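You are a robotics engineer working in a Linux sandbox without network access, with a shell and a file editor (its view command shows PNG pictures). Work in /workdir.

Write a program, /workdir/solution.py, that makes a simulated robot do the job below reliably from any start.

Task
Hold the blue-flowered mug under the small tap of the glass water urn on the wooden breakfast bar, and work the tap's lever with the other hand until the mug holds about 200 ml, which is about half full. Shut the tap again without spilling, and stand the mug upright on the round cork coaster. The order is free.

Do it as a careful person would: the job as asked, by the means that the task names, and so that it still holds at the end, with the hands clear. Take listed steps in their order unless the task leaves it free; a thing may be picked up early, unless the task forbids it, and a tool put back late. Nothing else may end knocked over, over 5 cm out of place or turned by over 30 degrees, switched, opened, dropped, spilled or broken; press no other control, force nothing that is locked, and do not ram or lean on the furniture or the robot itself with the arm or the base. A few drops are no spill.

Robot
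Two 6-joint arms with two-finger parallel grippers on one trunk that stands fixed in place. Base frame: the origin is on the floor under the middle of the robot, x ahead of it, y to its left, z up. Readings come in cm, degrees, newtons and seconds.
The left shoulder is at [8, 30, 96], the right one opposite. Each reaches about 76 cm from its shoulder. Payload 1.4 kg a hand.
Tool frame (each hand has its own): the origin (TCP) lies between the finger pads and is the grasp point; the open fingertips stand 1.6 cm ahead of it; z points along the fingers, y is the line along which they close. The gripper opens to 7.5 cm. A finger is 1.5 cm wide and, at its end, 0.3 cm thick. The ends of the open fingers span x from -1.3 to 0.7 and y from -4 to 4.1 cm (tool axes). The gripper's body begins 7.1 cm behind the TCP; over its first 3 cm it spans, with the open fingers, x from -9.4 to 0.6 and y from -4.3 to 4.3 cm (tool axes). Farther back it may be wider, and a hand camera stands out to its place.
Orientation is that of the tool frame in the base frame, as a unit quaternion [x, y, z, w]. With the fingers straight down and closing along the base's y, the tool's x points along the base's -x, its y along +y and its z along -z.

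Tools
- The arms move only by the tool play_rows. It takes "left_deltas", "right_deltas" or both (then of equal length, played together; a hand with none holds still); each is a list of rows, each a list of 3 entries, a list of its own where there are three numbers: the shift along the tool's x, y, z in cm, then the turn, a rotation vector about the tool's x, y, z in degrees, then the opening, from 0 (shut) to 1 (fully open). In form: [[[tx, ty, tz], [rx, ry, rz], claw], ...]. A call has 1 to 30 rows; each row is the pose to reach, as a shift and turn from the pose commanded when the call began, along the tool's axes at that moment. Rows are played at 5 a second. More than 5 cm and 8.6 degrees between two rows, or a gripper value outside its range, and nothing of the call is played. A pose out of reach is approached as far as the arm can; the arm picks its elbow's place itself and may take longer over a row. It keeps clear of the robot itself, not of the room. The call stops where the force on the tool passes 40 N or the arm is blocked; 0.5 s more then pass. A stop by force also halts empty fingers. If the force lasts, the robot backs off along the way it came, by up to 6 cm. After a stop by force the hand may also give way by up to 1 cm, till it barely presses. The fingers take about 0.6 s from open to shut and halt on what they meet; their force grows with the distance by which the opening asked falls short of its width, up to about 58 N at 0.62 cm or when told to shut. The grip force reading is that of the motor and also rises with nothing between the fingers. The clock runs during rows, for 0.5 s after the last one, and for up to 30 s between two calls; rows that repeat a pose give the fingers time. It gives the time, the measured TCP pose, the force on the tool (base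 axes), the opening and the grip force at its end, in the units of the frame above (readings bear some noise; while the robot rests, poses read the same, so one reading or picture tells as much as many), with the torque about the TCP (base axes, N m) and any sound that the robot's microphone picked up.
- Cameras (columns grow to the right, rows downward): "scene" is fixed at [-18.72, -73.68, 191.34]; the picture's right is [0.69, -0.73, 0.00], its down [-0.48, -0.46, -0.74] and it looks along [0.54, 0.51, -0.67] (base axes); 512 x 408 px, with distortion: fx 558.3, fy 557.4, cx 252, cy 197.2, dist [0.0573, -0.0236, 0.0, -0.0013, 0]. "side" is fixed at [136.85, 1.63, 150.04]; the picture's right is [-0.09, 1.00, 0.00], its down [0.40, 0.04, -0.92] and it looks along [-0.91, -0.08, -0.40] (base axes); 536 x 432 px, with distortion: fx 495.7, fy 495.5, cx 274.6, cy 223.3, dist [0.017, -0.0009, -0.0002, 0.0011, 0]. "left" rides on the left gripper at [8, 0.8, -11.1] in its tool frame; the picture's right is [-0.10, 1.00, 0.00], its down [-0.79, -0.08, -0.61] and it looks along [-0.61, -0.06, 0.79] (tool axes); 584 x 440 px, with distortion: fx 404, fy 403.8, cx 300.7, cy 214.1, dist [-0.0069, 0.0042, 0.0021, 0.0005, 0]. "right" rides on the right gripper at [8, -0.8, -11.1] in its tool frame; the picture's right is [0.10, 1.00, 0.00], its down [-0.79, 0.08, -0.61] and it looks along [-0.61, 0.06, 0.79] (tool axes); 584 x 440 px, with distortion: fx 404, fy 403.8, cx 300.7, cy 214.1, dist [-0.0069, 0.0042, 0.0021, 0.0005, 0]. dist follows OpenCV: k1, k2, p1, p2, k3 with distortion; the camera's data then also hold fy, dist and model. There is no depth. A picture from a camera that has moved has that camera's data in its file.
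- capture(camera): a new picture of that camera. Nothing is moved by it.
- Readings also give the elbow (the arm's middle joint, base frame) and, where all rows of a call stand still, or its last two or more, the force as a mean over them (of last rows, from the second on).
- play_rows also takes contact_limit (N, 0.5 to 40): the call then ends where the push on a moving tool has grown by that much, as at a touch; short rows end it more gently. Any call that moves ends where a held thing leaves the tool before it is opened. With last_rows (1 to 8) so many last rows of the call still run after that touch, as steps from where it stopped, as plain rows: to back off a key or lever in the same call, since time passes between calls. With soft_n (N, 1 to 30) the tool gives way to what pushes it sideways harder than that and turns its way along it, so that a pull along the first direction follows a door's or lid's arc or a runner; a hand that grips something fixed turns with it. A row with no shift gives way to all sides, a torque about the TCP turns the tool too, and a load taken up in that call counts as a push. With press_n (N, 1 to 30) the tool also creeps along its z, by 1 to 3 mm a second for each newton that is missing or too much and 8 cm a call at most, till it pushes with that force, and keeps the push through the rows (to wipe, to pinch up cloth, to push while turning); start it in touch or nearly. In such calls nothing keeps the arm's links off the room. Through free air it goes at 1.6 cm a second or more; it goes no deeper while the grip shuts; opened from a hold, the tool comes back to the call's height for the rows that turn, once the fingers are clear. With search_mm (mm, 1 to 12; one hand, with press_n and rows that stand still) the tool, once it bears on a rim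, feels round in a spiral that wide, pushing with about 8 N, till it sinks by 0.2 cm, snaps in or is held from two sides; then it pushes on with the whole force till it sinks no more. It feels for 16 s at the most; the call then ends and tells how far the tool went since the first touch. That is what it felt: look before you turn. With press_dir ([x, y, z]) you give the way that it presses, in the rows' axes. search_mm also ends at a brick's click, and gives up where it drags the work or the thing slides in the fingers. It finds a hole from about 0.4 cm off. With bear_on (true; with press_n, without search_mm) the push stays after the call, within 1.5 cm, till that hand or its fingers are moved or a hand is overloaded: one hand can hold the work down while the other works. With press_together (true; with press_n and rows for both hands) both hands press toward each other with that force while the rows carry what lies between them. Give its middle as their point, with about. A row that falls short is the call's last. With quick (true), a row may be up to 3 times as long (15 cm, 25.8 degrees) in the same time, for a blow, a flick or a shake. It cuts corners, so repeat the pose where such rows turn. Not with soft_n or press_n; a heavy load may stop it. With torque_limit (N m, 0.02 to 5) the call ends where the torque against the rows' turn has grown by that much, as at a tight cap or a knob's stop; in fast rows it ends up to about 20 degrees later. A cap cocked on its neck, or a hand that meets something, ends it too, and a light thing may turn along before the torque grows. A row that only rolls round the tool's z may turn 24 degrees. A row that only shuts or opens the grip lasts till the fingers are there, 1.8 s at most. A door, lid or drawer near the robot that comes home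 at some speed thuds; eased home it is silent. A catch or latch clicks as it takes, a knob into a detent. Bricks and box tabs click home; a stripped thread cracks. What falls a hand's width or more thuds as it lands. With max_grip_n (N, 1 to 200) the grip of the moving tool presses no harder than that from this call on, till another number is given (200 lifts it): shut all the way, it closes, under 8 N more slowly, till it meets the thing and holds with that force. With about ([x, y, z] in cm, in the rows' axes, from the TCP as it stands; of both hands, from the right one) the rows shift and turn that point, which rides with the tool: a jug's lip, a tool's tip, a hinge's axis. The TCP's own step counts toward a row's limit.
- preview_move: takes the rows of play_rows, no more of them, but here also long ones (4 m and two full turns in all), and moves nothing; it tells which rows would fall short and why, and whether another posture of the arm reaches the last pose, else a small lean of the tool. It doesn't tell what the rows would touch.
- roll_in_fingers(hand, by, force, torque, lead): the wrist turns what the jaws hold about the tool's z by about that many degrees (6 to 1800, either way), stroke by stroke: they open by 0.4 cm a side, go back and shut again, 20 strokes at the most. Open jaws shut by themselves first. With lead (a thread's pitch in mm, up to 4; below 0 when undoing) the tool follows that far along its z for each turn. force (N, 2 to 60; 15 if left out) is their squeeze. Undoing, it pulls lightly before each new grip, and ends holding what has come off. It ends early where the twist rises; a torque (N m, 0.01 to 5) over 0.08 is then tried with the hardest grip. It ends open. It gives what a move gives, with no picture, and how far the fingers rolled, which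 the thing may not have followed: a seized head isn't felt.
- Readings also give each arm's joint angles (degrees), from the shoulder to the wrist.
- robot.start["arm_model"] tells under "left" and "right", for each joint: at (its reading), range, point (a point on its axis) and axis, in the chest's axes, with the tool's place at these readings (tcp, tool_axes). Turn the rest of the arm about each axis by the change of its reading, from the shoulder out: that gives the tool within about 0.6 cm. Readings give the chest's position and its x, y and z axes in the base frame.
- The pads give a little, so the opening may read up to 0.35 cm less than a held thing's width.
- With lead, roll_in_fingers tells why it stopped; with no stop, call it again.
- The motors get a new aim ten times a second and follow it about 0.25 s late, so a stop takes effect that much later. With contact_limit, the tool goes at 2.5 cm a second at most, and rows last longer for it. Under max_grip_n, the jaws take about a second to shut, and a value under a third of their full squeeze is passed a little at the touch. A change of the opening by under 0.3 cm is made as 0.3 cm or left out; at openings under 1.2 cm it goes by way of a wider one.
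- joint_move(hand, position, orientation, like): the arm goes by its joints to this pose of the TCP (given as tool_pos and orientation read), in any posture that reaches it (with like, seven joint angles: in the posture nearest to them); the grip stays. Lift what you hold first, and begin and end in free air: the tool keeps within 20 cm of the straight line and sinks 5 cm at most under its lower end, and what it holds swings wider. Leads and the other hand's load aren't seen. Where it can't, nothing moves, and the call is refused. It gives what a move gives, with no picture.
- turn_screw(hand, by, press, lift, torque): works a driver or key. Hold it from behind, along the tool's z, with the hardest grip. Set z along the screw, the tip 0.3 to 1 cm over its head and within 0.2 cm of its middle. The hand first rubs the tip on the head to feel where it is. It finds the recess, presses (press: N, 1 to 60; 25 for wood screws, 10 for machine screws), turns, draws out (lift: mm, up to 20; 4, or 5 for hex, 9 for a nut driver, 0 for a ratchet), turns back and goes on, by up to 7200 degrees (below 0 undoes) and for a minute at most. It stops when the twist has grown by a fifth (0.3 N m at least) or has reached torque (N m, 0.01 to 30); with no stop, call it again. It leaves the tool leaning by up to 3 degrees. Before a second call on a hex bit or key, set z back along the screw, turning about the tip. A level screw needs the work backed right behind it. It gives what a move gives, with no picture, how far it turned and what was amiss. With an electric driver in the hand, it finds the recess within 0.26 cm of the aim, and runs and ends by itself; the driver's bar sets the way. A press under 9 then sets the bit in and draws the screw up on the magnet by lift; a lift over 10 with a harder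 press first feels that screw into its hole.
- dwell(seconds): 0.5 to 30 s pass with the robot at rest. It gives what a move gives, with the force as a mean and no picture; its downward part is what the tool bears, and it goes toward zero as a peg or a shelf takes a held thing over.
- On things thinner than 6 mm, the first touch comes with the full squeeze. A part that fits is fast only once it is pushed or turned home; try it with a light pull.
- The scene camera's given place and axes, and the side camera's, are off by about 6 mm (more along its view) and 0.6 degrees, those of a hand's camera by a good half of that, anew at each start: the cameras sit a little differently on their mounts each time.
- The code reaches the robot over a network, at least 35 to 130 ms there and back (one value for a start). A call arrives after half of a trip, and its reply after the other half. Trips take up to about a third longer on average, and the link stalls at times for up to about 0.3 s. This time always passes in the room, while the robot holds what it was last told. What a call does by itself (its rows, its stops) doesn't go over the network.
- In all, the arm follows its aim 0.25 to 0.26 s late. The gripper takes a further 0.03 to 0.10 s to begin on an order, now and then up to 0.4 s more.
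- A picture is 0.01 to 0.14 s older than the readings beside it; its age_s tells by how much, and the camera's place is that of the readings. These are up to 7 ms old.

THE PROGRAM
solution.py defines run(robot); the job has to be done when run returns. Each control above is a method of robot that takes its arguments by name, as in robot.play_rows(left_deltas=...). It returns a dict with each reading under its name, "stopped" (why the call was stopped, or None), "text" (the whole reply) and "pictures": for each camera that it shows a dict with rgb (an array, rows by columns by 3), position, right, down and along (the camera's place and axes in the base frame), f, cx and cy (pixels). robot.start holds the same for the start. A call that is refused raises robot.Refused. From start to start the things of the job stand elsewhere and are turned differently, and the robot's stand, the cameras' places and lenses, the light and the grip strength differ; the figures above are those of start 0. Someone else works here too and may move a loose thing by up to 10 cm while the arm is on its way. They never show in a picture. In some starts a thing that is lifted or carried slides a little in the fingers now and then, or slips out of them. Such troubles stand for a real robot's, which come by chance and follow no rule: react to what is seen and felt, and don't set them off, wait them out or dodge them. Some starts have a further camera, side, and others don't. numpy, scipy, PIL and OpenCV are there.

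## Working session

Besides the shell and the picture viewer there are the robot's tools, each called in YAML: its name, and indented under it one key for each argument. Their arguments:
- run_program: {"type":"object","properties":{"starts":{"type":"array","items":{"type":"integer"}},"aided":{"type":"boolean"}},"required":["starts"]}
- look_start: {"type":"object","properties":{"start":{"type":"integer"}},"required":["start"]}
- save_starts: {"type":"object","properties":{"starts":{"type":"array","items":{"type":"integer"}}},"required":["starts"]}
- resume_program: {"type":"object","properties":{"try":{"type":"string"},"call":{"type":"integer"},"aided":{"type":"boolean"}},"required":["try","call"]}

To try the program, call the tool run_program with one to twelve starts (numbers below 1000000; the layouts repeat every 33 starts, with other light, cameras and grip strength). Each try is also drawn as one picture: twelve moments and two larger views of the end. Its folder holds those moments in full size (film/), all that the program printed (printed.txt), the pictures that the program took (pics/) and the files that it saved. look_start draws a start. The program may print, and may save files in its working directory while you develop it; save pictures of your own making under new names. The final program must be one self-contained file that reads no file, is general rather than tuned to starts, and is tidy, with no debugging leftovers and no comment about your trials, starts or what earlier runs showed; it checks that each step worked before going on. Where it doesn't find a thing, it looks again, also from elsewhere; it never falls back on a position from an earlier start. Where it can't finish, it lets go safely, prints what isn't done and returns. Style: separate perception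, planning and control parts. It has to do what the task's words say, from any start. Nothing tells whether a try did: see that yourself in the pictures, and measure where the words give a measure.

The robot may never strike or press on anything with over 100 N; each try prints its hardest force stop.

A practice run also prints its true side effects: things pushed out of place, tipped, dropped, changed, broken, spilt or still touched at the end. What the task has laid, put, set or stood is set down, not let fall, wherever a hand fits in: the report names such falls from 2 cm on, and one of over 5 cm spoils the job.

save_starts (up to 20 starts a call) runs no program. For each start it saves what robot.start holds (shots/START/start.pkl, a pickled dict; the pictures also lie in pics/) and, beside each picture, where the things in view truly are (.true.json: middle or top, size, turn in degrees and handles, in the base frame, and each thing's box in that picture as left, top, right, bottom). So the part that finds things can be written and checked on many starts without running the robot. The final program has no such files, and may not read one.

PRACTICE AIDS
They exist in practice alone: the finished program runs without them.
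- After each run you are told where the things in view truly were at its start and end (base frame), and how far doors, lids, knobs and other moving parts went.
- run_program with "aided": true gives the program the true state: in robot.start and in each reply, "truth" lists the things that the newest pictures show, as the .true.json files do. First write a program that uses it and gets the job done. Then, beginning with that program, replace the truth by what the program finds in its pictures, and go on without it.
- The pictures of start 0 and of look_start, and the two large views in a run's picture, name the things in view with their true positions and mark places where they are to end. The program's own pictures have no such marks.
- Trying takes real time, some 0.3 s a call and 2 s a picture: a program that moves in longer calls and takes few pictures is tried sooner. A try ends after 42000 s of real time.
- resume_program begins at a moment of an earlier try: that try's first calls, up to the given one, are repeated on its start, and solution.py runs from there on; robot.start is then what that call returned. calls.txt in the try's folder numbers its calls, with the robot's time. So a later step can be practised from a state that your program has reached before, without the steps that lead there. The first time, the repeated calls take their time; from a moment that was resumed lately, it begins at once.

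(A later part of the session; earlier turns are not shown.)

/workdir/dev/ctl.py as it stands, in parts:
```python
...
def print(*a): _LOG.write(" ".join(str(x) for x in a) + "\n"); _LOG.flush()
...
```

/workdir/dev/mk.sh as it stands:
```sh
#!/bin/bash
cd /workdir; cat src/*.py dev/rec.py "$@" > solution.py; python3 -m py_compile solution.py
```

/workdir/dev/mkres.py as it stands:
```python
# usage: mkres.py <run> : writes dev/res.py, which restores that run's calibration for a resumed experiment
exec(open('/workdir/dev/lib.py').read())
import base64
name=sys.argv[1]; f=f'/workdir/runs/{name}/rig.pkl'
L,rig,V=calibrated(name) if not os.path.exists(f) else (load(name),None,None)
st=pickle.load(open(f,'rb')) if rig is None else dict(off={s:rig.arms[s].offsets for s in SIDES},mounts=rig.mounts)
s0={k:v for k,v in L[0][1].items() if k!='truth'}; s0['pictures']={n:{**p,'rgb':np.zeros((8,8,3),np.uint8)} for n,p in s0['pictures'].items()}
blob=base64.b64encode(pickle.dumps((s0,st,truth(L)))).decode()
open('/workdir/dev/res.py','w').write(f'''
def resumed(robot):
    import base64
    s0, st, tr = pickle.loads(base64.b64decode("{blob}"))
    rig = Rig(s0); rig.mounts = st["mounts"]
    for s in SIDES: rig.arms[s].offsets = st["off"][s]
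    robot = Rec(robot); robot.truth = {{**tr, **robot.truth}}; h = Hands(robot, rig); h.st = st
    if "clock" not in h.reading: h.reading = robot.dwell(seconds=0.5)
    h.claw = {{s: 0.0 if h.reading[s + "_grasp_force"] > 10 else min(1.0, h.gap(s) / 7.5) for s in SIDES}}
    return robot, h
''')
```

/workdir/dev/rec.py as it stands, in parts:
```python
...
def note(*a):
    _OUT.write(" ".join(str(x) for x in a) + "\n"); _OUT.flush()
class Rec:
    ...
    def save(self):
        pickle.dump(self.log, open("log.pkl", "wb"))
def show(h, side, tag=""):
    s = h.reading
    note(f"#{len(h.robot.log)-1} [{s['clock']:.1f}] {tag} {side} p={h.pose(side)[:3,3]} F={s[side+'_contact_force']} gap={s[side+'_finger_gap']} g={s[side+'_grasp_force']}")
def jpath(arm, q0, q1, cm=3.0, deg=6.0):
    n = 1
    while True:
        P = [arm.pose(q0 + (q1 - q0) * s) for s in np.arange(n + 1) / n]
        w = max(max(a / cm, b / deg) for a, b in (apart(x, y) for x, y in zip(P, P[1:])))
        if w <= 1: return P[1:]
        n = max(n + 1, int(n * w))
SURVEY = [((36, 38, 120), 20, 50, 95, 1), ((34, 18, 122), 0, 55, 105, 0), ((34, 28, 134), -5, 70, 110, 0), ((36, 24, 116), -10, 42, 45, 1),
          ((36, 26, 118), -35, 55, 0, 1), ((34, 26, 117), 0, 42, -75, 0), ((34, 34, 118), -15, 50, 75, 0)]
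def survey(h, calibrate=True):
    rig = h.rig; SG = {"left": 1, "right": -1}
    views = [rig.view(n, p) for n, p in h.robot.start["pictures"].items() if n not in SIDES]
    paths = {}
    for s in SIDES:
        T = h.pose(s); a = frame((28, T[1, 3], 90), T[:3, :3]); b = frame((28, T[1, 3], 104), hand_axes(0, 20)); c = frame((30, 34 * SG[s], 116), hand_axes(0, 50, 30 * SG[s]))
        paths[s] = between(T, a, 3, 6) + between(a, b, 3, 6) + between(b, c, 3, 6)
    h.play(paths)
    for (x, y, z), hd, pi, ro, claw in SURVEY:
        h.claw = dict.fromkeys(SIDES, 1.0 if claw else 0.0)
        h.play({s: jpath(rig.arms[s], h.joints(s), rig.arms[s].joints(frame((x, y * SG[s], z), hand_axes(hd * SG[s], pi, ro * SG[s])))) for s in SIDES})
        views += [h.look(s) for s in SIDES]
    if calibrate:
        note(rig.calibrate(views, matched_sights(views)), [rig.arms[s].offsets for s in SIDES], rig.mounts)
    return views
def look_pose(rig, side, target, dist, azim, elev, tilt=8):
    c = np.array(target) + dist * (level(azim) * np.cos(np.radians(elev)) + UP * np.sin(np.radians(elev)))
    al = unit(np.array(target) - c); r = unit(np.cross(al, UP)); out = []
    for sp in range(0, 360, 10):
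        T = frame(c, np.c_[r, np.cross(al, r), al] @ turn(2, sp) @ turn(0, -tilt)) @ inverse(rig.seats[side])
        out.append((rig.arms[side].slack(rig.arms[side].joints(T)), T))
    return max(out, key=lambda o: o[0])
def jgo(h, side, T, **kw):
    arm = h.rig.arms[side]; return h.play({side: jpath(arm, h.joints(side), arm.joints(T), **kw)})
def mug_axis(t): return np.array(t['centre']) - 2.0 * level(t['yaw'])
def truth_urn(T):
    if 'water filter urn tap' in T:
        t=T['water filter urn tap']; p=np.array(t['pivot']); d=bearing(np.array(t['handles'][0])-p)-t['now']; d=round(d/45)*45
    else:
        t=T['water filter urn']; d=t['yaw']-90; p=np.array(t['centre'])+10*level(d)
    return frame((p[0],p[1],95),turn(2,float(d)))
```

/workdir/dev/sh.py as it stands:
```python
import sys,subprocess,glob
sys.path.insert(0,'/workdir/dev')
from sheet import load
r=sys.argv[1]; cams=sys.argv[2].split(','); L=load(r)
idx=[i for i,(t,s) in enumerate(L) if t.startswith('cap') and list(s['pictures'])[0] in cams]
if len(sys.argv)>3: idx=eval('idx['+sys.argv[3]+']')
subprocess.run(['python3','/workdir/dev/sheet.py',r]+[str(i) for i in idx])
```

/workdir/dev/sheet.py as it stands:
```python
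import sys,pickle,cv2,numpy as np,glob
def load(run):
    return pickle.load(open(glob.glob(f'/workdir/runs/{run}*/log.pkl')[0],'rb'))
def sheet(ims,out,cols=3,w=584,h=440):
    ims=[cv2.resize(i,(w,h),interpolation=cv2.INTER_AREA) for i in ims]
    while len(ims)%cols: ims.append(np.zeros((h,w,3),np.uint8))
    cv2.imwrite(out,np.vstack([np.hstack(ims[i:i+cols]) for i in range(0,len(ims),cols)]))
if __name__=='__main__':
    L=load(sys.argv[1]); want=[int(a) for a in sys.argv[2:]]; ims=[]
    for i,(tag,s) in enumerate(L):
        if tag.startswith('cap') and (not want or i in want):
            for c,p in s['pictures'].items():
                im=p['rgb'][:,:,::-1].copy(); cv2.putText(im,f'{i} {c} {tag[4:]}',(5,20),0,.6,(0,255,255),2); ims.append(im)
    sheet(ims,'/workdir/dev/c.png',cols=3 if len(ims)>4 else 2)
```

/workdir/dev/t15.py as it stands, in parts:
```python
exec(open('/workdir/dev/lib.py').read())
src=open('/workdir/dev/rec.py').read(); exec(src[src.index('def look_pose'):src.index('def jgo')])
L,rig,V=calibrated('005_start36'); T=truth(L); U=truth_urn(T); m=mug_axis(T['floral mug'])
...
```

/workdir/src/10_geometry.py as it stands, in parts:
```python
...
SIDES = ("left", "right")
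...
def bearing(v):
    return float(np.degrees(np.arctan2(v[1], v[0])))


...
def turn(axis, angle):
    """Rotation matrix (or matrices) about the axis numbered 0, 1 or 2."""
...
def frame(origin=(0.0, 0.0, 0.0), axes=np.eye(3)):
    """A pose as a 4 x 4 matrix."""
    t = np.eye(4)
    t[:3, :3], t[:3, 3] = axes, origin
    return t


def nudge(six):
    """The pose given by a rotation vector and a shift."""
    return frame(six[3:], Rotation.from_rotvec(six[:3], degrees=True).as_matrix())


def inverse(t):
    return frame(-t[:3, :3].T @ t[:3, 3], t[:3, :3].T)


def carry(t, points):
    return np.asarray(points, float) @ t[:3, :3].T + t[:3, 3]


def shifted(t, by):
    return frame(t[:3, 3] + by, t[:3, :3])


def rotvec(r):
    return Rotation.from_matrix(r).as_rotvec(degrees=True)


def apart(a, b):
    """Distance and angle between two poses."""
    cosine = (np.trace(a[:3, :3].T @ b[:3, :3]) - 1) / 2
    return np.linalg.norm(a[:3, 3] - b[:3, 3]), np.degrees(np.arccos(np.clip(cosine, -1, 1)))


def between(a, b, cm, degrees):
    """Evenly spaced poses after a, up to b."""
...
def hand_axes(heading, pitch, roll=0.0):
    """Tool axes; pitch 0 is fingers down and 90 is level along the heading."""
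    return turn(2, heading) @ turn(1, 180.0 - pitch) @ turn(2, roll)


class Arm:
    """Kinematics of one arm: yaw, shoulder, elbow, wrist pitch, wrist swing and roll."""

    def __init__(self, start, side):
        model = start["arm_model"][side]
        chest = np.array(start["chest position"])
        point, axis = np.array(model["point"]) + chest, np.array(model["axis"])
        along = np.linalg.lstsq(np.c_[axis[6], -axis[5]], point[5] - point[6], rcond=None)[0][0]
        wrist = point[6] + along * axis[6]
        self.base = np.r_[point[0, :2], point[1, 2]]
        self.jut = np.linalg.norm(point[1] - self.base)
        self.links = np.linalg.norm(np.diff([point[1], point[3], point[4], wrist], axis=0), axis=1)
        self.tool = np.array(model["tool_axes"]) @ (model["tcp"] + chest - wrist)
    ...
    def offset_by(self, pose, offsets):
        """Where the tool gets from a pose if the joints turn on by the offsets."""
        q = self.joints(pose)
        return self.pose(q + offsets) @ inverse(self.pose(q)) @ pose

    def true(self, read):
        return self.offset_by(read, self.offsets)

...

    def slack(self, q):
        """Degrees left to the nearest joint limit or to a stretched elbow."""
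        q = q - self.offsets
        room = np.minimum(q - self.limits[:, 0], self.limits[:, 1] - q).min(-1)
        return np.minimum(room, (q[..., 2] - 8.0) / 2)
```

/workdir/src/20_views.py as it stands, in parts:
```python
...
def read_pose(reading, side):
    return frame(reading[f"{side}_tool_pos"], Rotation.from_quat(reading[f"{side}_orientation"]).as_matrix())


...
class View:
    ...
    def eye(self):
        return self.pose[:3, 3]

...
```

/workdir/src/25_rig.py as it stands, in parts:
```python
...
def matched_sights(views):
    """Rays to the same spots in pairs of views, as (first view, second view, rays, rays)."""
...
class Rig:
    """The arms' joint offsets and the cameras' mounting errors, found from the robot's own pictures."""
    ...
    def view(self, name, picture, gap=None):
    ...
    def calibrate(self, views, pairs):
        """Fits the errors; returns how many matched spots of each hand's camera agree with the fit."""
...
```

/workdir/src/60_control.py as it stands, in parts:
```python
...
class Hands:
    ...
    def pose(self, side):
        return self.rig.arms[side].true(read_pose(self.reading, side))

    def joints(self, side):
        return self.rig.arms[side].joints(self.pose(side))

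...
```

```bash
cd /workdir; python3 - <<'EOF'
exec(open('/workdir/dev/lib.py').read())
L8,L9,L=load('008'),load('009'),load('010'); rig=Rig(L8[0][1])
print([k for k in L[35][1].keys()])
seq=[('8',i,s) for i,(t,s) in enumerate(L8[:66]) if t=='play_rows']+[('9',i,s) for i,(t,s) in enumerate(L9) if t=='play_rows']+[('10',i,s) for i,(t,s) in enumerate(L[:31]) if t=='play_rows']
cmd={s:read_pose(L8[0][1],s) for s in SIDES}
def jac(arm,q,p):
    T=arm.pose(q); pl=carry(inverse(T),p); J=[]
    for k in range(6):
        T2=arm.pose(q+np.eye(6)[k]*0.01); J.append((carry(T2,pl)-p)/np.radians(0.01)/100)
    return np.array(J)
for r,i,s in seq:
    for side in SIDES:
        d=s['_kw'].get(side+'_deltas'); arm=rig.arms[side]
        if d: cmd[side]=cmd[side]@nudge(np.r_[d[-1][1],d[-1][0]])
        m=read_pose(s,side); q=arm.joints(m)
        if (d and ((r,side)==('9','left') or (r=='8' and (i<24 or 40<i<50) and side=='right') or (r=='10' and i>15))) or (r,i,side)==('10',30,'left'):
            p=carry(m,(-3.6,0,5.2)) if side=='left' else m[:3,3]
            print(r,i,side,'dq',arm.joints(cmd[side])-q,'Jz',jac(arm,q,p)[:,2],'Jy',jac(arm,q,p)[:,1])
EOF
```

```text
['stopped', 'text', 'clock', 'left_tool_pos', 'left_orientation', 'left_contact_force', 'left_ft_torque', 'left_finger_gap', 'left_grasp_force', 'left_joint angles', 'left_elbow', 'right_tool_pos', 'right_orientation', 'right_contact_force', 'right_ft_torque', 'right_finger_gap', 'right_grasp_force', 'right_joint angles', 'right_elbow', 'right hand out of reach, approached as far as the arm can', "right joints allow a turn about the tool's z of", 'chest position', 'chest axes', 'truth', 'pictures', '_kw']
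8 1 right dq [-0.14 -0.56  0.   -0.57  0.12 -0.11] Jz [ 0.   -0.22 -0.36 -0.16 -0.01 -0.02] Jy [ 0.24 -0.03  0.    0.02  0.17  0.04]
8 2 right dq [ 0.24  0.15 -0.47 -0.25 -0.54 -0.29] Jz [ 0.   -0.28 -0.37 -0.16 -0.06 -0.03] Jy [ 0.3   0.01 -0.   -0.    0.15  0.01]
8 5 right dq [ 0.49 -0.07 -0.33  0.62 -0.61  0.52] Jz [ 0.   -0.26 -0.32 -0.11 -0.1  -0.03] Jy [ 0.28  0.2   0.   -0.11  0.14 -0.01]
8 8 right dq [-0.65 -0.23  0.02 -0.46  0.79 -0.39] Jz [ 0.   -0.24 -0.35 -0.21 -0.03 -0.04] Jy [ 0.28  0.15  0.05 -0.03  0.17 -0.02]
8 11 right dq [-0.33 -0.04  0.51  0.4   0.4   0.25] Jz [ 0.   -0.29 -0.34 -0.14 -0.03 -0.02] Jy [ 0.3   0.07 -0.02 -0.07  0.16  0.03]
8 14 right dq [-0.31 -0.59  0.55 -0.8   0.55  0.2 ] Jz [ 0.   -0.27 -0.34 -0.13  0.05  0.  ] Jy [ 0.3  -0.02  0.    0.02  0.16  0.04]
8 17 right dq [ 0.21 -0.36  0.49  0.29 -0.28 -0.03] Jz [ 0.   -0.26 -0.36 -0.16  0.03  0.03] Jy [ 0.28 -0.    0.    0.    0.17  0.01]
8 20 right dq [-0.22 -0.25  0.17 -0.1   0.32 -0.31] Jz [ 0.   -0.26 -0.38 -0.18  0.01 -0.03] Jy [ 0.28 -0.04  0.    0.03  0.17  0.  ]
8 41 right dq [ 0.02  0.33 -2.03 -0.53  0.32  0.25] Jz [ 0.   -0.53 -0.37 -0.13  0.04  0.01] Jy [ 0.55 -0.    0.01  0.01  0.16  0.04]
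8 44 right dq [ 0.14  0.08 -1.73 -1.41 -0.42  0.67] Jz [ 0.   -0.54 -0.39 -0.15 -0.01  0.  ] Jy [ 0.5   0.05 -0.06 -0.1   0.15  0.04]
8 47 right dq [ 0.15 -0.58 -0.04 -3.02 -0.08  0.86] Jz [ 0.   -0.55 -0.39 -0.15 -0.01  0.01] Jy [ 0.5   0.05 -0.06 -0.1   0.15  0.04]
8 49 right dq [ 0.19 -0.98 -0.2  -2.42  0.    0.54] Jz [ 0.   -0.55 -0.4  -0.15 -0.01  0.01] Jy [ 0.5   0.04 -0.07 -0.1   0.15  0.04]
9 2 left dq [ 0.41  0.9  -0.85  0.38 -0.16 -0.24] Jz [ 0.   -0.58 -0.48 -0.23 -0.04 -0.  ] Jy [ 0.55 -0.03  0.05  0.05  0.18  0.01]
9 3 left dq [ 0.26  0.72 -0.75  0.54  0.26  0.01] Jz [ 0.   -0.58 -0.48 -0.23 -0.04 -0.  ] Jy [ 0.55 -0.03  0.05  0.05  0.18  0.01]
9 5 left dq [-0.19  0.78 -0.54 -0.69  0.24 -0.32] Jz [-0.   -0.61 -0.48 -0.22 -0.04 -0.  ] Jy [ 0.58 -0.02  0.05  0.06  0.18  0.01]
9 6 left dq [-0.15  0.65 -0.08 -0.74  0.13 -0.16] Jz [ 0.   -0.62 -0.48 -0.23 -0.04 -0.  ] Jy [ 0.58 -0.02  0.05  0.06  0.18  0.01]
9 7 left dq [-0.04  0.56  0.13 -0.31 -0.06 -0.13] Jz [ 0.   -0.62 -0.48 -0.23 -0.04 -0.  ] Jy [ 0.58 -0.02  0.05  0.05  0.18  0.01]
9 8 left dq [ 0.    0.42  0.02  0.24 -0.1  -0.09] Jz [ 0.   -0.62 -0.48 -0.23 -0.04 -0.  ] Jy [ 0.58 -0.02  0.05  0.05  0.18  0.01]
9 9 left dq [-0.07  0.28 -0.25  0.62 -0.2  -0.07] Jz [ 0.   -0.62 -0.48 -0.23 -0.04 -0.  ] Jy [ 0.58 -0.02  0.05  0.06  0.18  0.01]
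9 12 left dq [ 0.09  0.26 -0.14  0.02 -0.27 -0.09] Jz [-0.   -0.61 -0.48 -0.23 -0.04 -0.  ] Jy [ 0.57 -0.02  0.05  0.06  0.18  0.01]
9 16 left dq [-0.39 -1.42  0.08 -1.04 -0.44 -0.59] Jz [ 0.   -0.61 -0.48 -0.22 -0.04 -0.  ] Jy [ 0.56 -0.02  0.06  0.06  0.18  0.01]
9 17 left dq [-0.1  -1.86 -1.09 -2.16 -0.76 -0.12] Jz [ 0.   -0.6  -0.47 -0.22 -0.04 -0.  ] Jy [ 0.55 -0.03  0.06  0.07  0.18  0.01]
9 18 left dq [ 0.09 -1.94 -1.03 -3.28 -0.63  0.04] Jz [ 0.   -0.61 -0.48 -0.23 -0.04 -0.  ] Jy [ 0.55 -0.03  0.06  0.06  0.17  0.01]
9 19 left dq [ 0.2  -1.89 -0.99 -3.37 -0.58  0.09] Jz [ 0.   -0.61 -0.48 -0.23 -0.03 -0.  ] Jy [ 0.56 -0.03  0.06  0.06  0.17  0.01]
10 16 right dq [ 0.08  1.22 -1.35  1.4   1.16  0.27] Jz [ 0.   -0.61 -0.41 -0.2  -0.    0.  ] Jy [ 0.54  0.09 -0.   -0.07  0.15  0.04]
10 18 right dq [-0.17  0.24 -0.01  1.53  1.12  0.2 ] Jz [ 0.   -0.61 -0.41 -0.2  -0.    0.  ] Jy [ 0.54  0.09 -0.01 -0.07  0.15  0.04]
10 21 right dq [-0.18 -0.72  0.54 -0.07 -0.04 -0.17] Jz [ 0.   -0.6  -0.41 -0.19 -0.    0.  ] Jy [ 0.54  0.08 -0.01 -0.07  0.15  0.04]
10 24 right dq [-0.79 -0.83  0.01 -0.81 -1.07 -0.37] Jz [ 0.   -0.6  -0.42 -0.19 -0.    0.  ] Jy [ 0.54  0.08 -0.01 -0.07  0.15  0.04]
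10 27 right dq [-1.66 -0.08 -1.25 -0.95 -2.96 -0.7 ] Jz [ 0.   -0.6  -0.42 -0.2   0.    0.  ] Jy [ 0.54  0.08 -0.01 -0.07  0.15  0.04]
10 30 left dq [ 0.17 -1.6  -1.02 -3.73 -0.78 -0.02] Jz [ 0.   -0.61 -0.48 -0.23 -0.03 -0.  ] Jy [ 0.56 -0.03  0.06  0.06  0.17  0.01]
10 30 right dq [-2.89  0.31 -1.56 -2.07 -5.26 -1.26] Jz [ 0.   -0.6  -0.41 -0.2   0.    0.  ] Jy [ 0.54  0.08 -0.01 -0.07  0.14  0.04]
```

```bash
cd /workdir; python3 - <<'EOF'
p='src/10_geometry.py'; s=open(p).read()
s=s.replace('''    """Kinematics of one arm: yaw, shoulder, elbow, wrist pitch, wrist swing and roll."""
''','''    """Kinematics of one arm: yaw, shoulder, elbow, wrist pitch, wrist swing and roll."""

    STIFFNESS = np.array([140.0, 140.0, 140.0, 17.5, 17.5, 17.5])  # N cm per degree
''')
s=s.replace('''    def slack(self, q):''','''    def sag(self, pose, weight, centre):
        """Joint angles to add to a command so that the arm bears a weight that acts at a point of the tool frame."""
        q = self.joints(pose)
        heights = [carry(self.pose(q + step), centre)[2] for step in np.vstack([np.zeros(6), 0.01 * np.eye(6)])]
        return weight * (np.array(heights[1:]) - heights[0]) / np.radians(0.01) / self.STIFFNESS

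    def slack(self, q):''')
open(p,'w').write(s)
EOF
cat > src/60_control.py <<'EOF'


# =====================================================================
# Control
# =====================================================================

class Hand:
    """One hand. Poses are true poses; the command leads them by what the soft joints give."""

    def __init__(self, body, side):
        self.body, self.side, self.arm = body, side, body.rig.arms[side]
        self.aim = read_pose(body.reading, side)
        self.claw = 1.0
        self.weight, self.centre = 0.0, np.zeros(3)
        self.trim = np.zeros(6)

    @property
    def pose(self):
        return self.arm.true(read_pose(self.body.reading, self.side))

    @property
    def joints(self):
        return self.arm.joints(self.pose)

    @property
    def gap(self):
        return self.body.reading[f"{self.side}_finger_gap"]

    def command(self, pose, weight=None):
        sag = self.arm.sag(pose, self.weight if weight is None else weight, self.centre)
        return self.arm.offset_by(pose, sag + self.trim - self.arm.offsets)

    def look(self):
        return self.body.look(self.side)

    def follow(self, poses, weight=None, **options):
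        """Plays a pose a row; the weight borne changes evenly to the one given."""
        weights = np.linspace(self.weight, self.weight if weight is None else weight, len(poses) + 1)[1:]
        self.weight = weights[-1]
        return self.body.play({self.side: [self.command(p, w) for p, w in zip(poses, weights)]}, **options)

    def straight(self, *goals, cm=1.5, degrees=4.0, **options):
        path = [self.pose]
        for goal in goals:
            path += between(path[-1], goal, cm, degrees)
        return self.follow(path[1:], **options)

    def settle(self, goal, within=0.2, tries=4):
        """Takes up what joint friction leaves of a move."""
        for _ in range(tries):
            far, angle = apart(self.pose, goal)
            if far < within and angle < 1.2:
                break
            self.trim += np.clip(self.arm.joints(goal) - self.joints, -1, 1)
            self.follow([goal] * 2)

    def fingers(self, gap, **options):
        self.claw = float(np.clip(gap / 7.5, 0.0, 1.0))
        self.body.play({self.side: [self.aim] * 3}, **options)
        return self.gap


class Body:
    """The link to the robot: plays rows for the hands and takes pictures."""

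    def __init__(self, robot, rig):
        self.robot, self.rig, self.reading = robot, rig, robot.start
        self.hands = {side: Hand(self, side) for side in SIDES}

    def look(self, name):
        picture = self.robot.capture(camera=name)["pictures"][name]
        return self.rig.view(name, picture, self.hands[name].gap if name in SIDES else None)

    def play(self, commands, **options):
        """Plays one commanded pose a row for each hand named; returns why the robot stopped, if it did."""
        rows = {}
        for side, poses in commands.items():
            rows[side] = [self.hands[side].aim]
            for pose in poses:
                rows[side] += between(rows[side][-1], pose, 4.8, 8.2)
        count = max(map(len, rows.values()))
        for first in range(1, count, 30):
            deltas = {}
            for side, poses in rows.items():
                hand = self.hands[side]
                aims = [poses[min(k, len(poses) - 1)] for k in range(first, min(first + 30, count))]
                steps = [inverse(hand.aim) @ aim for aim in aims]
                deltas[f"{side}_deltas"] = [[s[:3, 3].tolist(), rotvec(s[:3, :3]).tolist(), hand.claw] for s in steps]
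                hand.aim = aims[-1]
            self.reading = self.robot.play_rows(**deltas, **options)
            why = self.reading["stopped"] or next((key for key in self.reading if "out of reach" in key), None)
            if why:
                for side in commands:
                    self.hands[side].aim = self.hands[side].command(self.hands[side].pose)
                return why
        return None
EOF
python3 - <<'EOF'
p='/workdir/dev/rec.py'; s=open(p).read()
a=s.index('def show'); b=s.index('def jpath')
s=s[:a]+'''def show(h, tag=""):
    s = h.body.reading; side = h.side; P = h.pose
    note(f"#{len(h.body.robot.log)-1} [{s['clock']:.1f}] {tag} {side} p={P[:3,3]} hd={bearing(P[:3,2]):.1f} dq={h.arm.joints(h.aim)-h.arm.joints(read_pose(s,side))} F={s[side+'_contact_force']} T={s[side+'_ft_torque']} gap={s[side+'_finger_gap']} g={s[side+'_grasp_force']}", [k for k in s if ' hand ' in k])
'''+s[b:]
a=s.index('def survey'); b=s.index('def look_pose')
s=s[:a]+'''def survey(b, calibrate=True):
    rig = b.rig; SG = {"left": 1, "right": -1}; H = b.hands
    views = [rig.view(n, p) for n, p in b.robot.start["pictures"].items() if n not in SIDES]
    paths = {}
    for s in SIDES:
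        T = H[s].pose; a = frame((28, T[1, 3], 90), T[:3, :3]); d = frame((28, T[1, 3], 104), hand_axes(0, 20)); c = frame((30, 34 * SG[s], 116), hand_axes(0, 50, 30 * SG[s]))
        paths[s] = between(T, a, 3, 6) + between(a, d, 3, 6) + between(d, c, 3, 6)
    b.play(paths)
    for (x, y, z), hd, pi, ro, claw in SURVEY:
        for s in SIDES: H[s].claw = 1.0 if claw else 0.0
        b.play({s: jpath(rig.arms[s], H[s].joints, rig.arms[s].joints(frame((x, y * SG[s], z), hand_axes(hd * SG[s], pi, ro * SG[s])))) for s in SIDES})
        views += [b.look(s) for s in SIDES]
    if calibrate:
        note(rig.calibrate(views, matched_sights(views)), [rig.arms[s].offsets for s in SIDES], rig.mounts)
        pickle.dump(dict(off={s: rig.arms[s].offsets for s in SIDES}, mounts=rig.mounts), open("rig.pkl", "wb"))
    return views
'''+s[b:]
a=s.index('def jgo'); b=s.index('def mug_axis')
s=s[:a]+'''def jgo(h, T, **kw):
    h.trim[:] = 0; return h.follow(jpath(h.arm, h.joints, h.arm.joints(T), **kw))
def back(P, cm=8): return P @ frame((0, 0, -cm))
def about(c, a): return frame(c, turn(2, a)) @ frame(-np.array(c))
'''+s[b:]
open(p,'w').write(s)
p='/workdir/dev/mkres.py'; s=open(p).read()
a=s.index('    robot = Rec(robot)'); 
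s=s[:a]+'''    robot = Rec(robot); robot.truth = {{**tr, **robot.truth}}
    if "clock" not in robot.start: robot.start = robot.dwell(seconds=0.5)
    b = Body(robot, rig)
    for s in SIDES: b.hands[s].claw = 0.0 if b.reading[s + "_grasp_force"] > 10 else min(1.0, b.hands[s].gap / 7.5)
    return robot, b
\'\'\')
'''
open(p,'w').write(s)
EOF
python3 dev/mkres.py 008_start3
cat > dev/e8a.py <<'EOF'
DZ = -0.4
def tapT(b, cam):
    v = b.look(cam); T = b.robot.truth; t = T['floral mug']
    note('   #', len(b.robot.log) - 1, 'lever', T['water filter urn tap']['now'], 'mug', mug_axis(t), 'yaw', t['yaw'], 'tilt', t['tilt'], {k: v for k, v in t.items() if k not in ('name','centre','size','yaw','tilt','foot_top_z','box')}, [n for n in T if n not in ('floral mug','cork coaster','water filter urn tap','water filter urn')])
EOF
cat > dev/e8.py <<'EOF'
def run(robot):
    robot, b = resumed(robot); rig = b.rig; Lh, R = b.hands['left'], b.hands['right']
    try:
        U = truth_urn(robot.truth); top = carry(U, (3, 0, 10)); piv = U[:3, 3]
        Lh.weight, Lh.centre = 2.7, np.array([-3.0, 0, 5.5]); Lh.aim = Lh.command(Lh.pose)
        H = about(carry(U, (3, 0, 0)), -35) @ Lh.pose; note('left slack', Lh.arm.slack(Lh.arm.joints(Lh.command(H)) + Lh.arm.offsets))
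        H0 = Lh.pose; Lh.follow([about(carry(U, (3, 0, 0)), -a) @ H0 for a in np.linspace(0, 35, 15)]); show(Lh, 'turned'); Lh.settle(H); show(Lh, 'settled')
        s, P = look_pose(rig, 'right', top, 25, -125, 50, tilt=8)
        R.claw = 3 / 7.5
        R.straight(shifted(R.pose, (-3, -3, 6)))
        F = frame(carry(U, (3.3, 0, 18.6 + DZ)), hand_axes(0, 80)); note('slack', [R.arm.slack(R.arm.joints(about(piv, a) @ F)) for a in (0, 20, 40, 60)])
        jgo(R, shifted(back(F, 6), (0, -4, 1))); R.straight(back(F, 4.5)); R.settle(back(F, 4.5)); tapT(b, 'right')
        R.straight(F, cm=0.5); R.settle(F); show(R, 'fork'); tapT(b, 'right')
        R.fingers(0); show(R, 'shut'); tapT(b, 'right'); a0 = 0
        for a in (10, 20, 30, 40):
            R.follow([about(piv, x) @ F for x in np.linspace(a0, a, 3)[1:]]); a0 = a; show(R, f'a {a}'); tapT(b, 'right'); tapT(b, 'left')
        R.follow([about(piv, x) @ F for x in np.linspace(a0, 0, 7)[1:]]); show(R, 'back'); tapT(b, 'right')
        for a in (-4, -8):
            R.follow([about(piv, a) @ F] * 2); show(R, f'a {a}'); tapT(b, 'right')
        R.follow([F] * 2); R.fingers(3); R.straight(back(F, 4.5), shifted(back(F, 6), (0, -4, 1)), cm=0.8); show(Lh, 'left')
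        jgo(R, back(P, 5)); R.straight(P); tapT(b, 'right')
    finally:
        robot.save()
EOF
dev/mk.sh dev/res.py dev/e8a.py dev/e8.py
```

```text
(no output)
```

resume_program:
  try: "009_start3"
  call: 88
  aided: true

```text
start 3: the program ran to its end; ended at 142 s after 40 calls; force stops 0; side effects: mug is still touched; picture: runs/011_start3/film.png
truly, at the start (base frame, cm): floral mug middle [58.5, -23.8, 100.0], turned 156.0 degrees; cork coaster middle [64.4, 19.6, 95.3], turned -172.0 degrees
truly, at the end (base frame, cm): floral mug middle [60.1, 3.4, 100.1], turned 107.0 degrees; cork coaster middle [64.4, 19.6, 95.3], turned -172.0 degrees; water filter urn tap middle [62.9, 2.1, 113.1], turned to 3.9 degrees (shut 0.0, open 80.0); water filter urn middle [74.5, 1.4, 107.5], turned -94.0 degrees
truly, parts that move: water filter urn tap turns from 0 (shut) to 80 (open) degrees: 0 at the start, 0 to 38.9 on the way, 3.9 at the end
```

```bash
cd /workdir; cat runs/011*/out.txt; python3 dev/sh.py 011 right,left 1:
```

```text
left slack -19.750782528392996
#1 [107.0] turned left p=[ 59.11   7.06 104.27] hd=-69.9 dq=[-0.   -1.13 -0.71 -2.25 -1.72  0.  ] F=[-7.1, 0.8, -4.4] T=[0.15, -0.07, 0.07] gap=0.62 g=50.7 ['left hand out of reach, approached as far as the arm can']
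#5 [110.1] settled left p=[ 58.76   7.32 103.95] hd=-72.0 dq=[ 3.04  1.81 -2.49  0.75 -5.82  4.  ] F=[-2.3, -0.2, -0.7] T=[0.2, 0.02, 0.12] gap=0.62 g=50.0 ['left hand out of reach, approached as far as the arm can']
slack [np.float64(15.46482301822222), np.float64(22.614643364271025), np.float64(21.895868829318136), np.float64(12.5195485743521)]
   # 11 lever 0.0 mug [ 60.42   1.4  101.6 ] yaw 108.0 tilt 1 {} []
#13 [120.4] fork right p=[ 61.2    1.06 113.19] hd=-0.2 dq=[-0.39  1.85 -1.48 -0.07  0.31 -0.47] F=[-6.6, -4.5, -3.6] T=[0.06, -0.04, -0.02] gap=3.05 g=0.1 []
   # 14 lever 0.0 mug [ 60.52   1.4  101.6 ] yaw 108.0 tilt 1 {} []
#15 [121.9] shut right p=[ 61.29   0.89 113.17] hd=-0.4 dq=[-0.22  1.88 -1.58 -0.01  0.3  -0.46] F=[-4.9, -3.2, -0.3] T=[0.23, -0.32, 0.18] gap=0.78 g=50.4 []
   # 16 lever -0.0 mug [ 60.52   1.4  101.6 ] yaw 108.0 tilt 1 {} []
#17 [122.9] a 10 right p=[ 61.35   0.41 113.22] hd=8.0 dq=[-0.75  1.11 -0.12 -0.93  2.39 -1.04] F=[2.4, 5.1, 3.8] T=[0.08, -0.25, -0.34] gap=0.78 g=50.3 []
   # 18 lever 8.0 mug [ 60.52   1.4  101.2 ] yaw 108.0 tilt 1 {} []
   # 19 lever 8.0 mug [ 60.52   1.4  101.2 ] yaw 108.0 tilt 1 {} []
#20 [124.0] a 20 right p=[ 61.5   -0.23 113.21] hd=18.3 dq=[-0.61  1.33 -0.04 -1.67  1.97 -1.05] F=[-1.8, 0.7, 1.6] T=[0.35, -0.52, -0.41] gap=0.78 g=50.5 []
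   # 21 lever 18.1 mug [ 60.48   1.39 100.8 ] yaw 107.0 tilt 1 {} []
   # 22 lever 18.1 mug [ 60.48   1.39 100.8 ] yaw 107.0 tilt 1 {} []
#23 [125.2] a 30 right p=[ 61.75  -0.82 113.22] hd=29.0 dq=[-0.33  1.47  0.04 -2.17  1.06 -0.93] F=[-4.6, -0.6, 1.3] T=[0.11, -0.21, -0.23] gap=0.78 g=50.1 []
   # 24 lever 28.8 mug [ 60.58   1.39 100.4 ] yaw 107.0 tilt 2 {} []
   # 25 lever 28.8 mug [ 60.58   1.39 100.4 ] yaw 107.0 tilt 2 {} []
#26 [126.3] a 40 right p=[ 62.07  -1.34 113.17] hd=39.1 dq=[-0.22  1.95 -1.35 -0.63  0.8  -0.91] F=[-14.1, -5.7, -0.2] T=[0.22, -0.28, -0.33] gap=0.78 g=50.2 []
   # 27 lever 38.9 mug [ 60.58   1.39 100.1 ] yaw 107.0 tilt 2 {} []
   # 28 lever 38.9 mug [ 60.58   1.39 100.1 ] yaw 107.0 tilt 2 {} []
#29 [128.2] back right p=[ 61.12   1.12 113.2 ] hd=1.2 dq=[-0.09  2.36 -1.8  -0.69 -1.46 -0.63] F=[-0.5, -0.8, 1.5] T=[0.23, 0.36, 0.31] gap=0.78 g=49.3 []
   # 30 lever 2.2 mug [ 60.68   1.39 100.1 ] yaw 107.0 tilt 2 {} []
#31 [129.3] a -4 right p=[ 61.13   1.39 113.18] hd=-2.2 dq=[ 0.    2.75 -2.53 -0.27 -2.19 -0.27] F=[-9.1, -7.3, -1.0] T=[0.31, -0.18, 0.65] gap=0.78 g=50.4 []
   # 32 lever -0.0 mug [ 60.68   1.39 100.1 ] yaw 107.0 tilt 2 {} []
#33 [130.3] a -8 right p=[ 61.16   2.14 113.16] hd=-4.8 dq=[-0.17  2.83 -2.82  0.22 -3.32 -0.06] F=[-12.7, -11.5, 0.0] T=[0.34, -0.33, 0.74] gap=0.78 g=49.8 []
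   # 34 lever -0.0 mug [ 60.68   1.39 100.1 ] yaw 107.0 tilt 2 {} []
#37 [135.7] left left p=[ 58.97   7.41 101.68] hd=-73.6 dq=[ 2.89 -0.95 -1.6  -0.12 -5.7   3.61] F=[2.1, -1.8, -5.8] T=[0.17, 0.14, 0.09] gap=0.62 g=49.8 []
   # 40 lever 3.9 mug [ 60.68   1.49 100.1 ] yaw 107.0 tilt 2 {} []
```

View /workdir/dev/c.png

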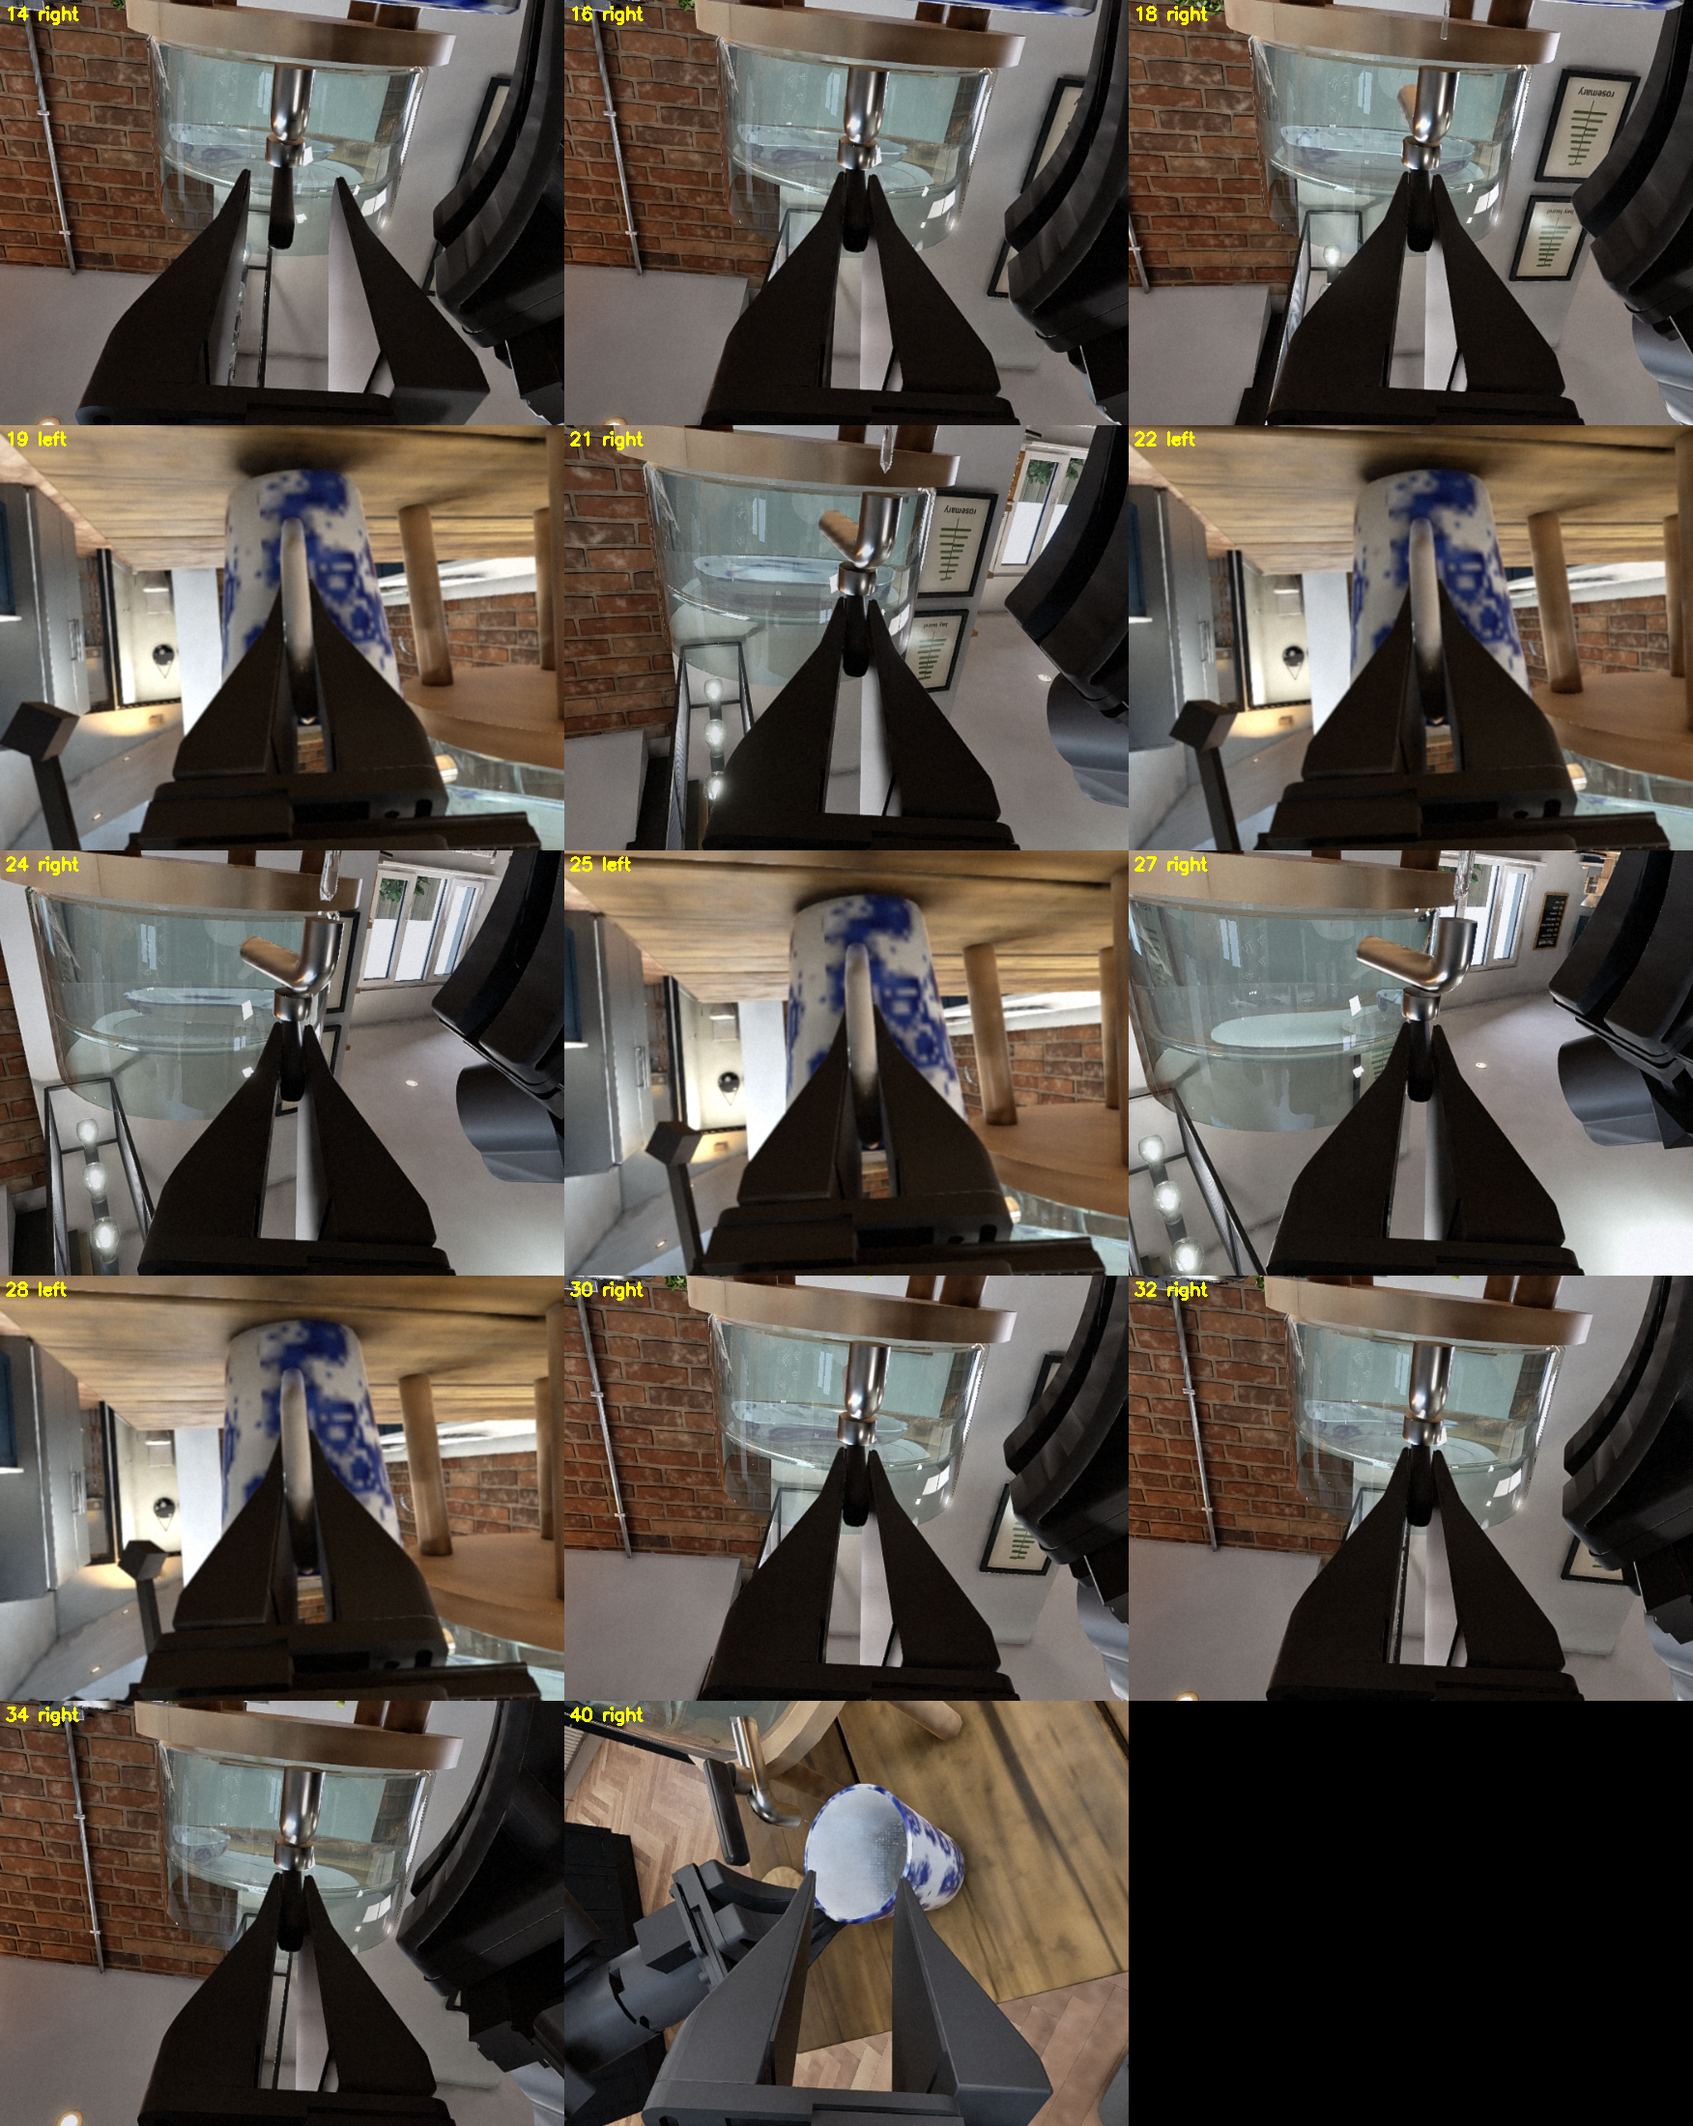

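```bash
cd /workdir; python3 - <<'EOF'
exec(open('/workdir/dev/lib.py').read())
A=load('011')[40][1]['pictures']['right']['rgb']; B=load('010')[4][1]['pictures']['right']['rgb']
def z(im,x,y,w=170):
    c=cv2.resize(im[y:y+w,x:x+w,::-1],(765,765),interpolation=cv2.INTER_CUBIC); g=cv2.cvtColor(c,cv2.COLOR_BGR2GRAY).astype(float); 
    e=np.clip((g-cv2.GaussianBlur(g,(0,0),30))*6+128,0,255).astype(np.uint8); return np.vstack([c,cv2.cvtColor(e,cv2.COLOR_GRAY2BGR)])
cv2.imwrite('dev/c.png',np.hstack([z(A,220,75),z(B,200,55)]))
EOF
ls runs/011_start3 runs/011_start3/film; cat runs/011_start3/printed.txt
```

```text
runs/011_start3:
calls.txt
film
film.png
log.pkl
out.txt
pics
printed.txt
solution.py

runs/011_start3/film:
00_93s.png
01_104s.png
02_104s.png
03_109s.png
04_116s.png
05_116s.png
06_123s.png
07_123s.png
08_130s.png
09_141s.png
10_141s.png
11_142s.png
```

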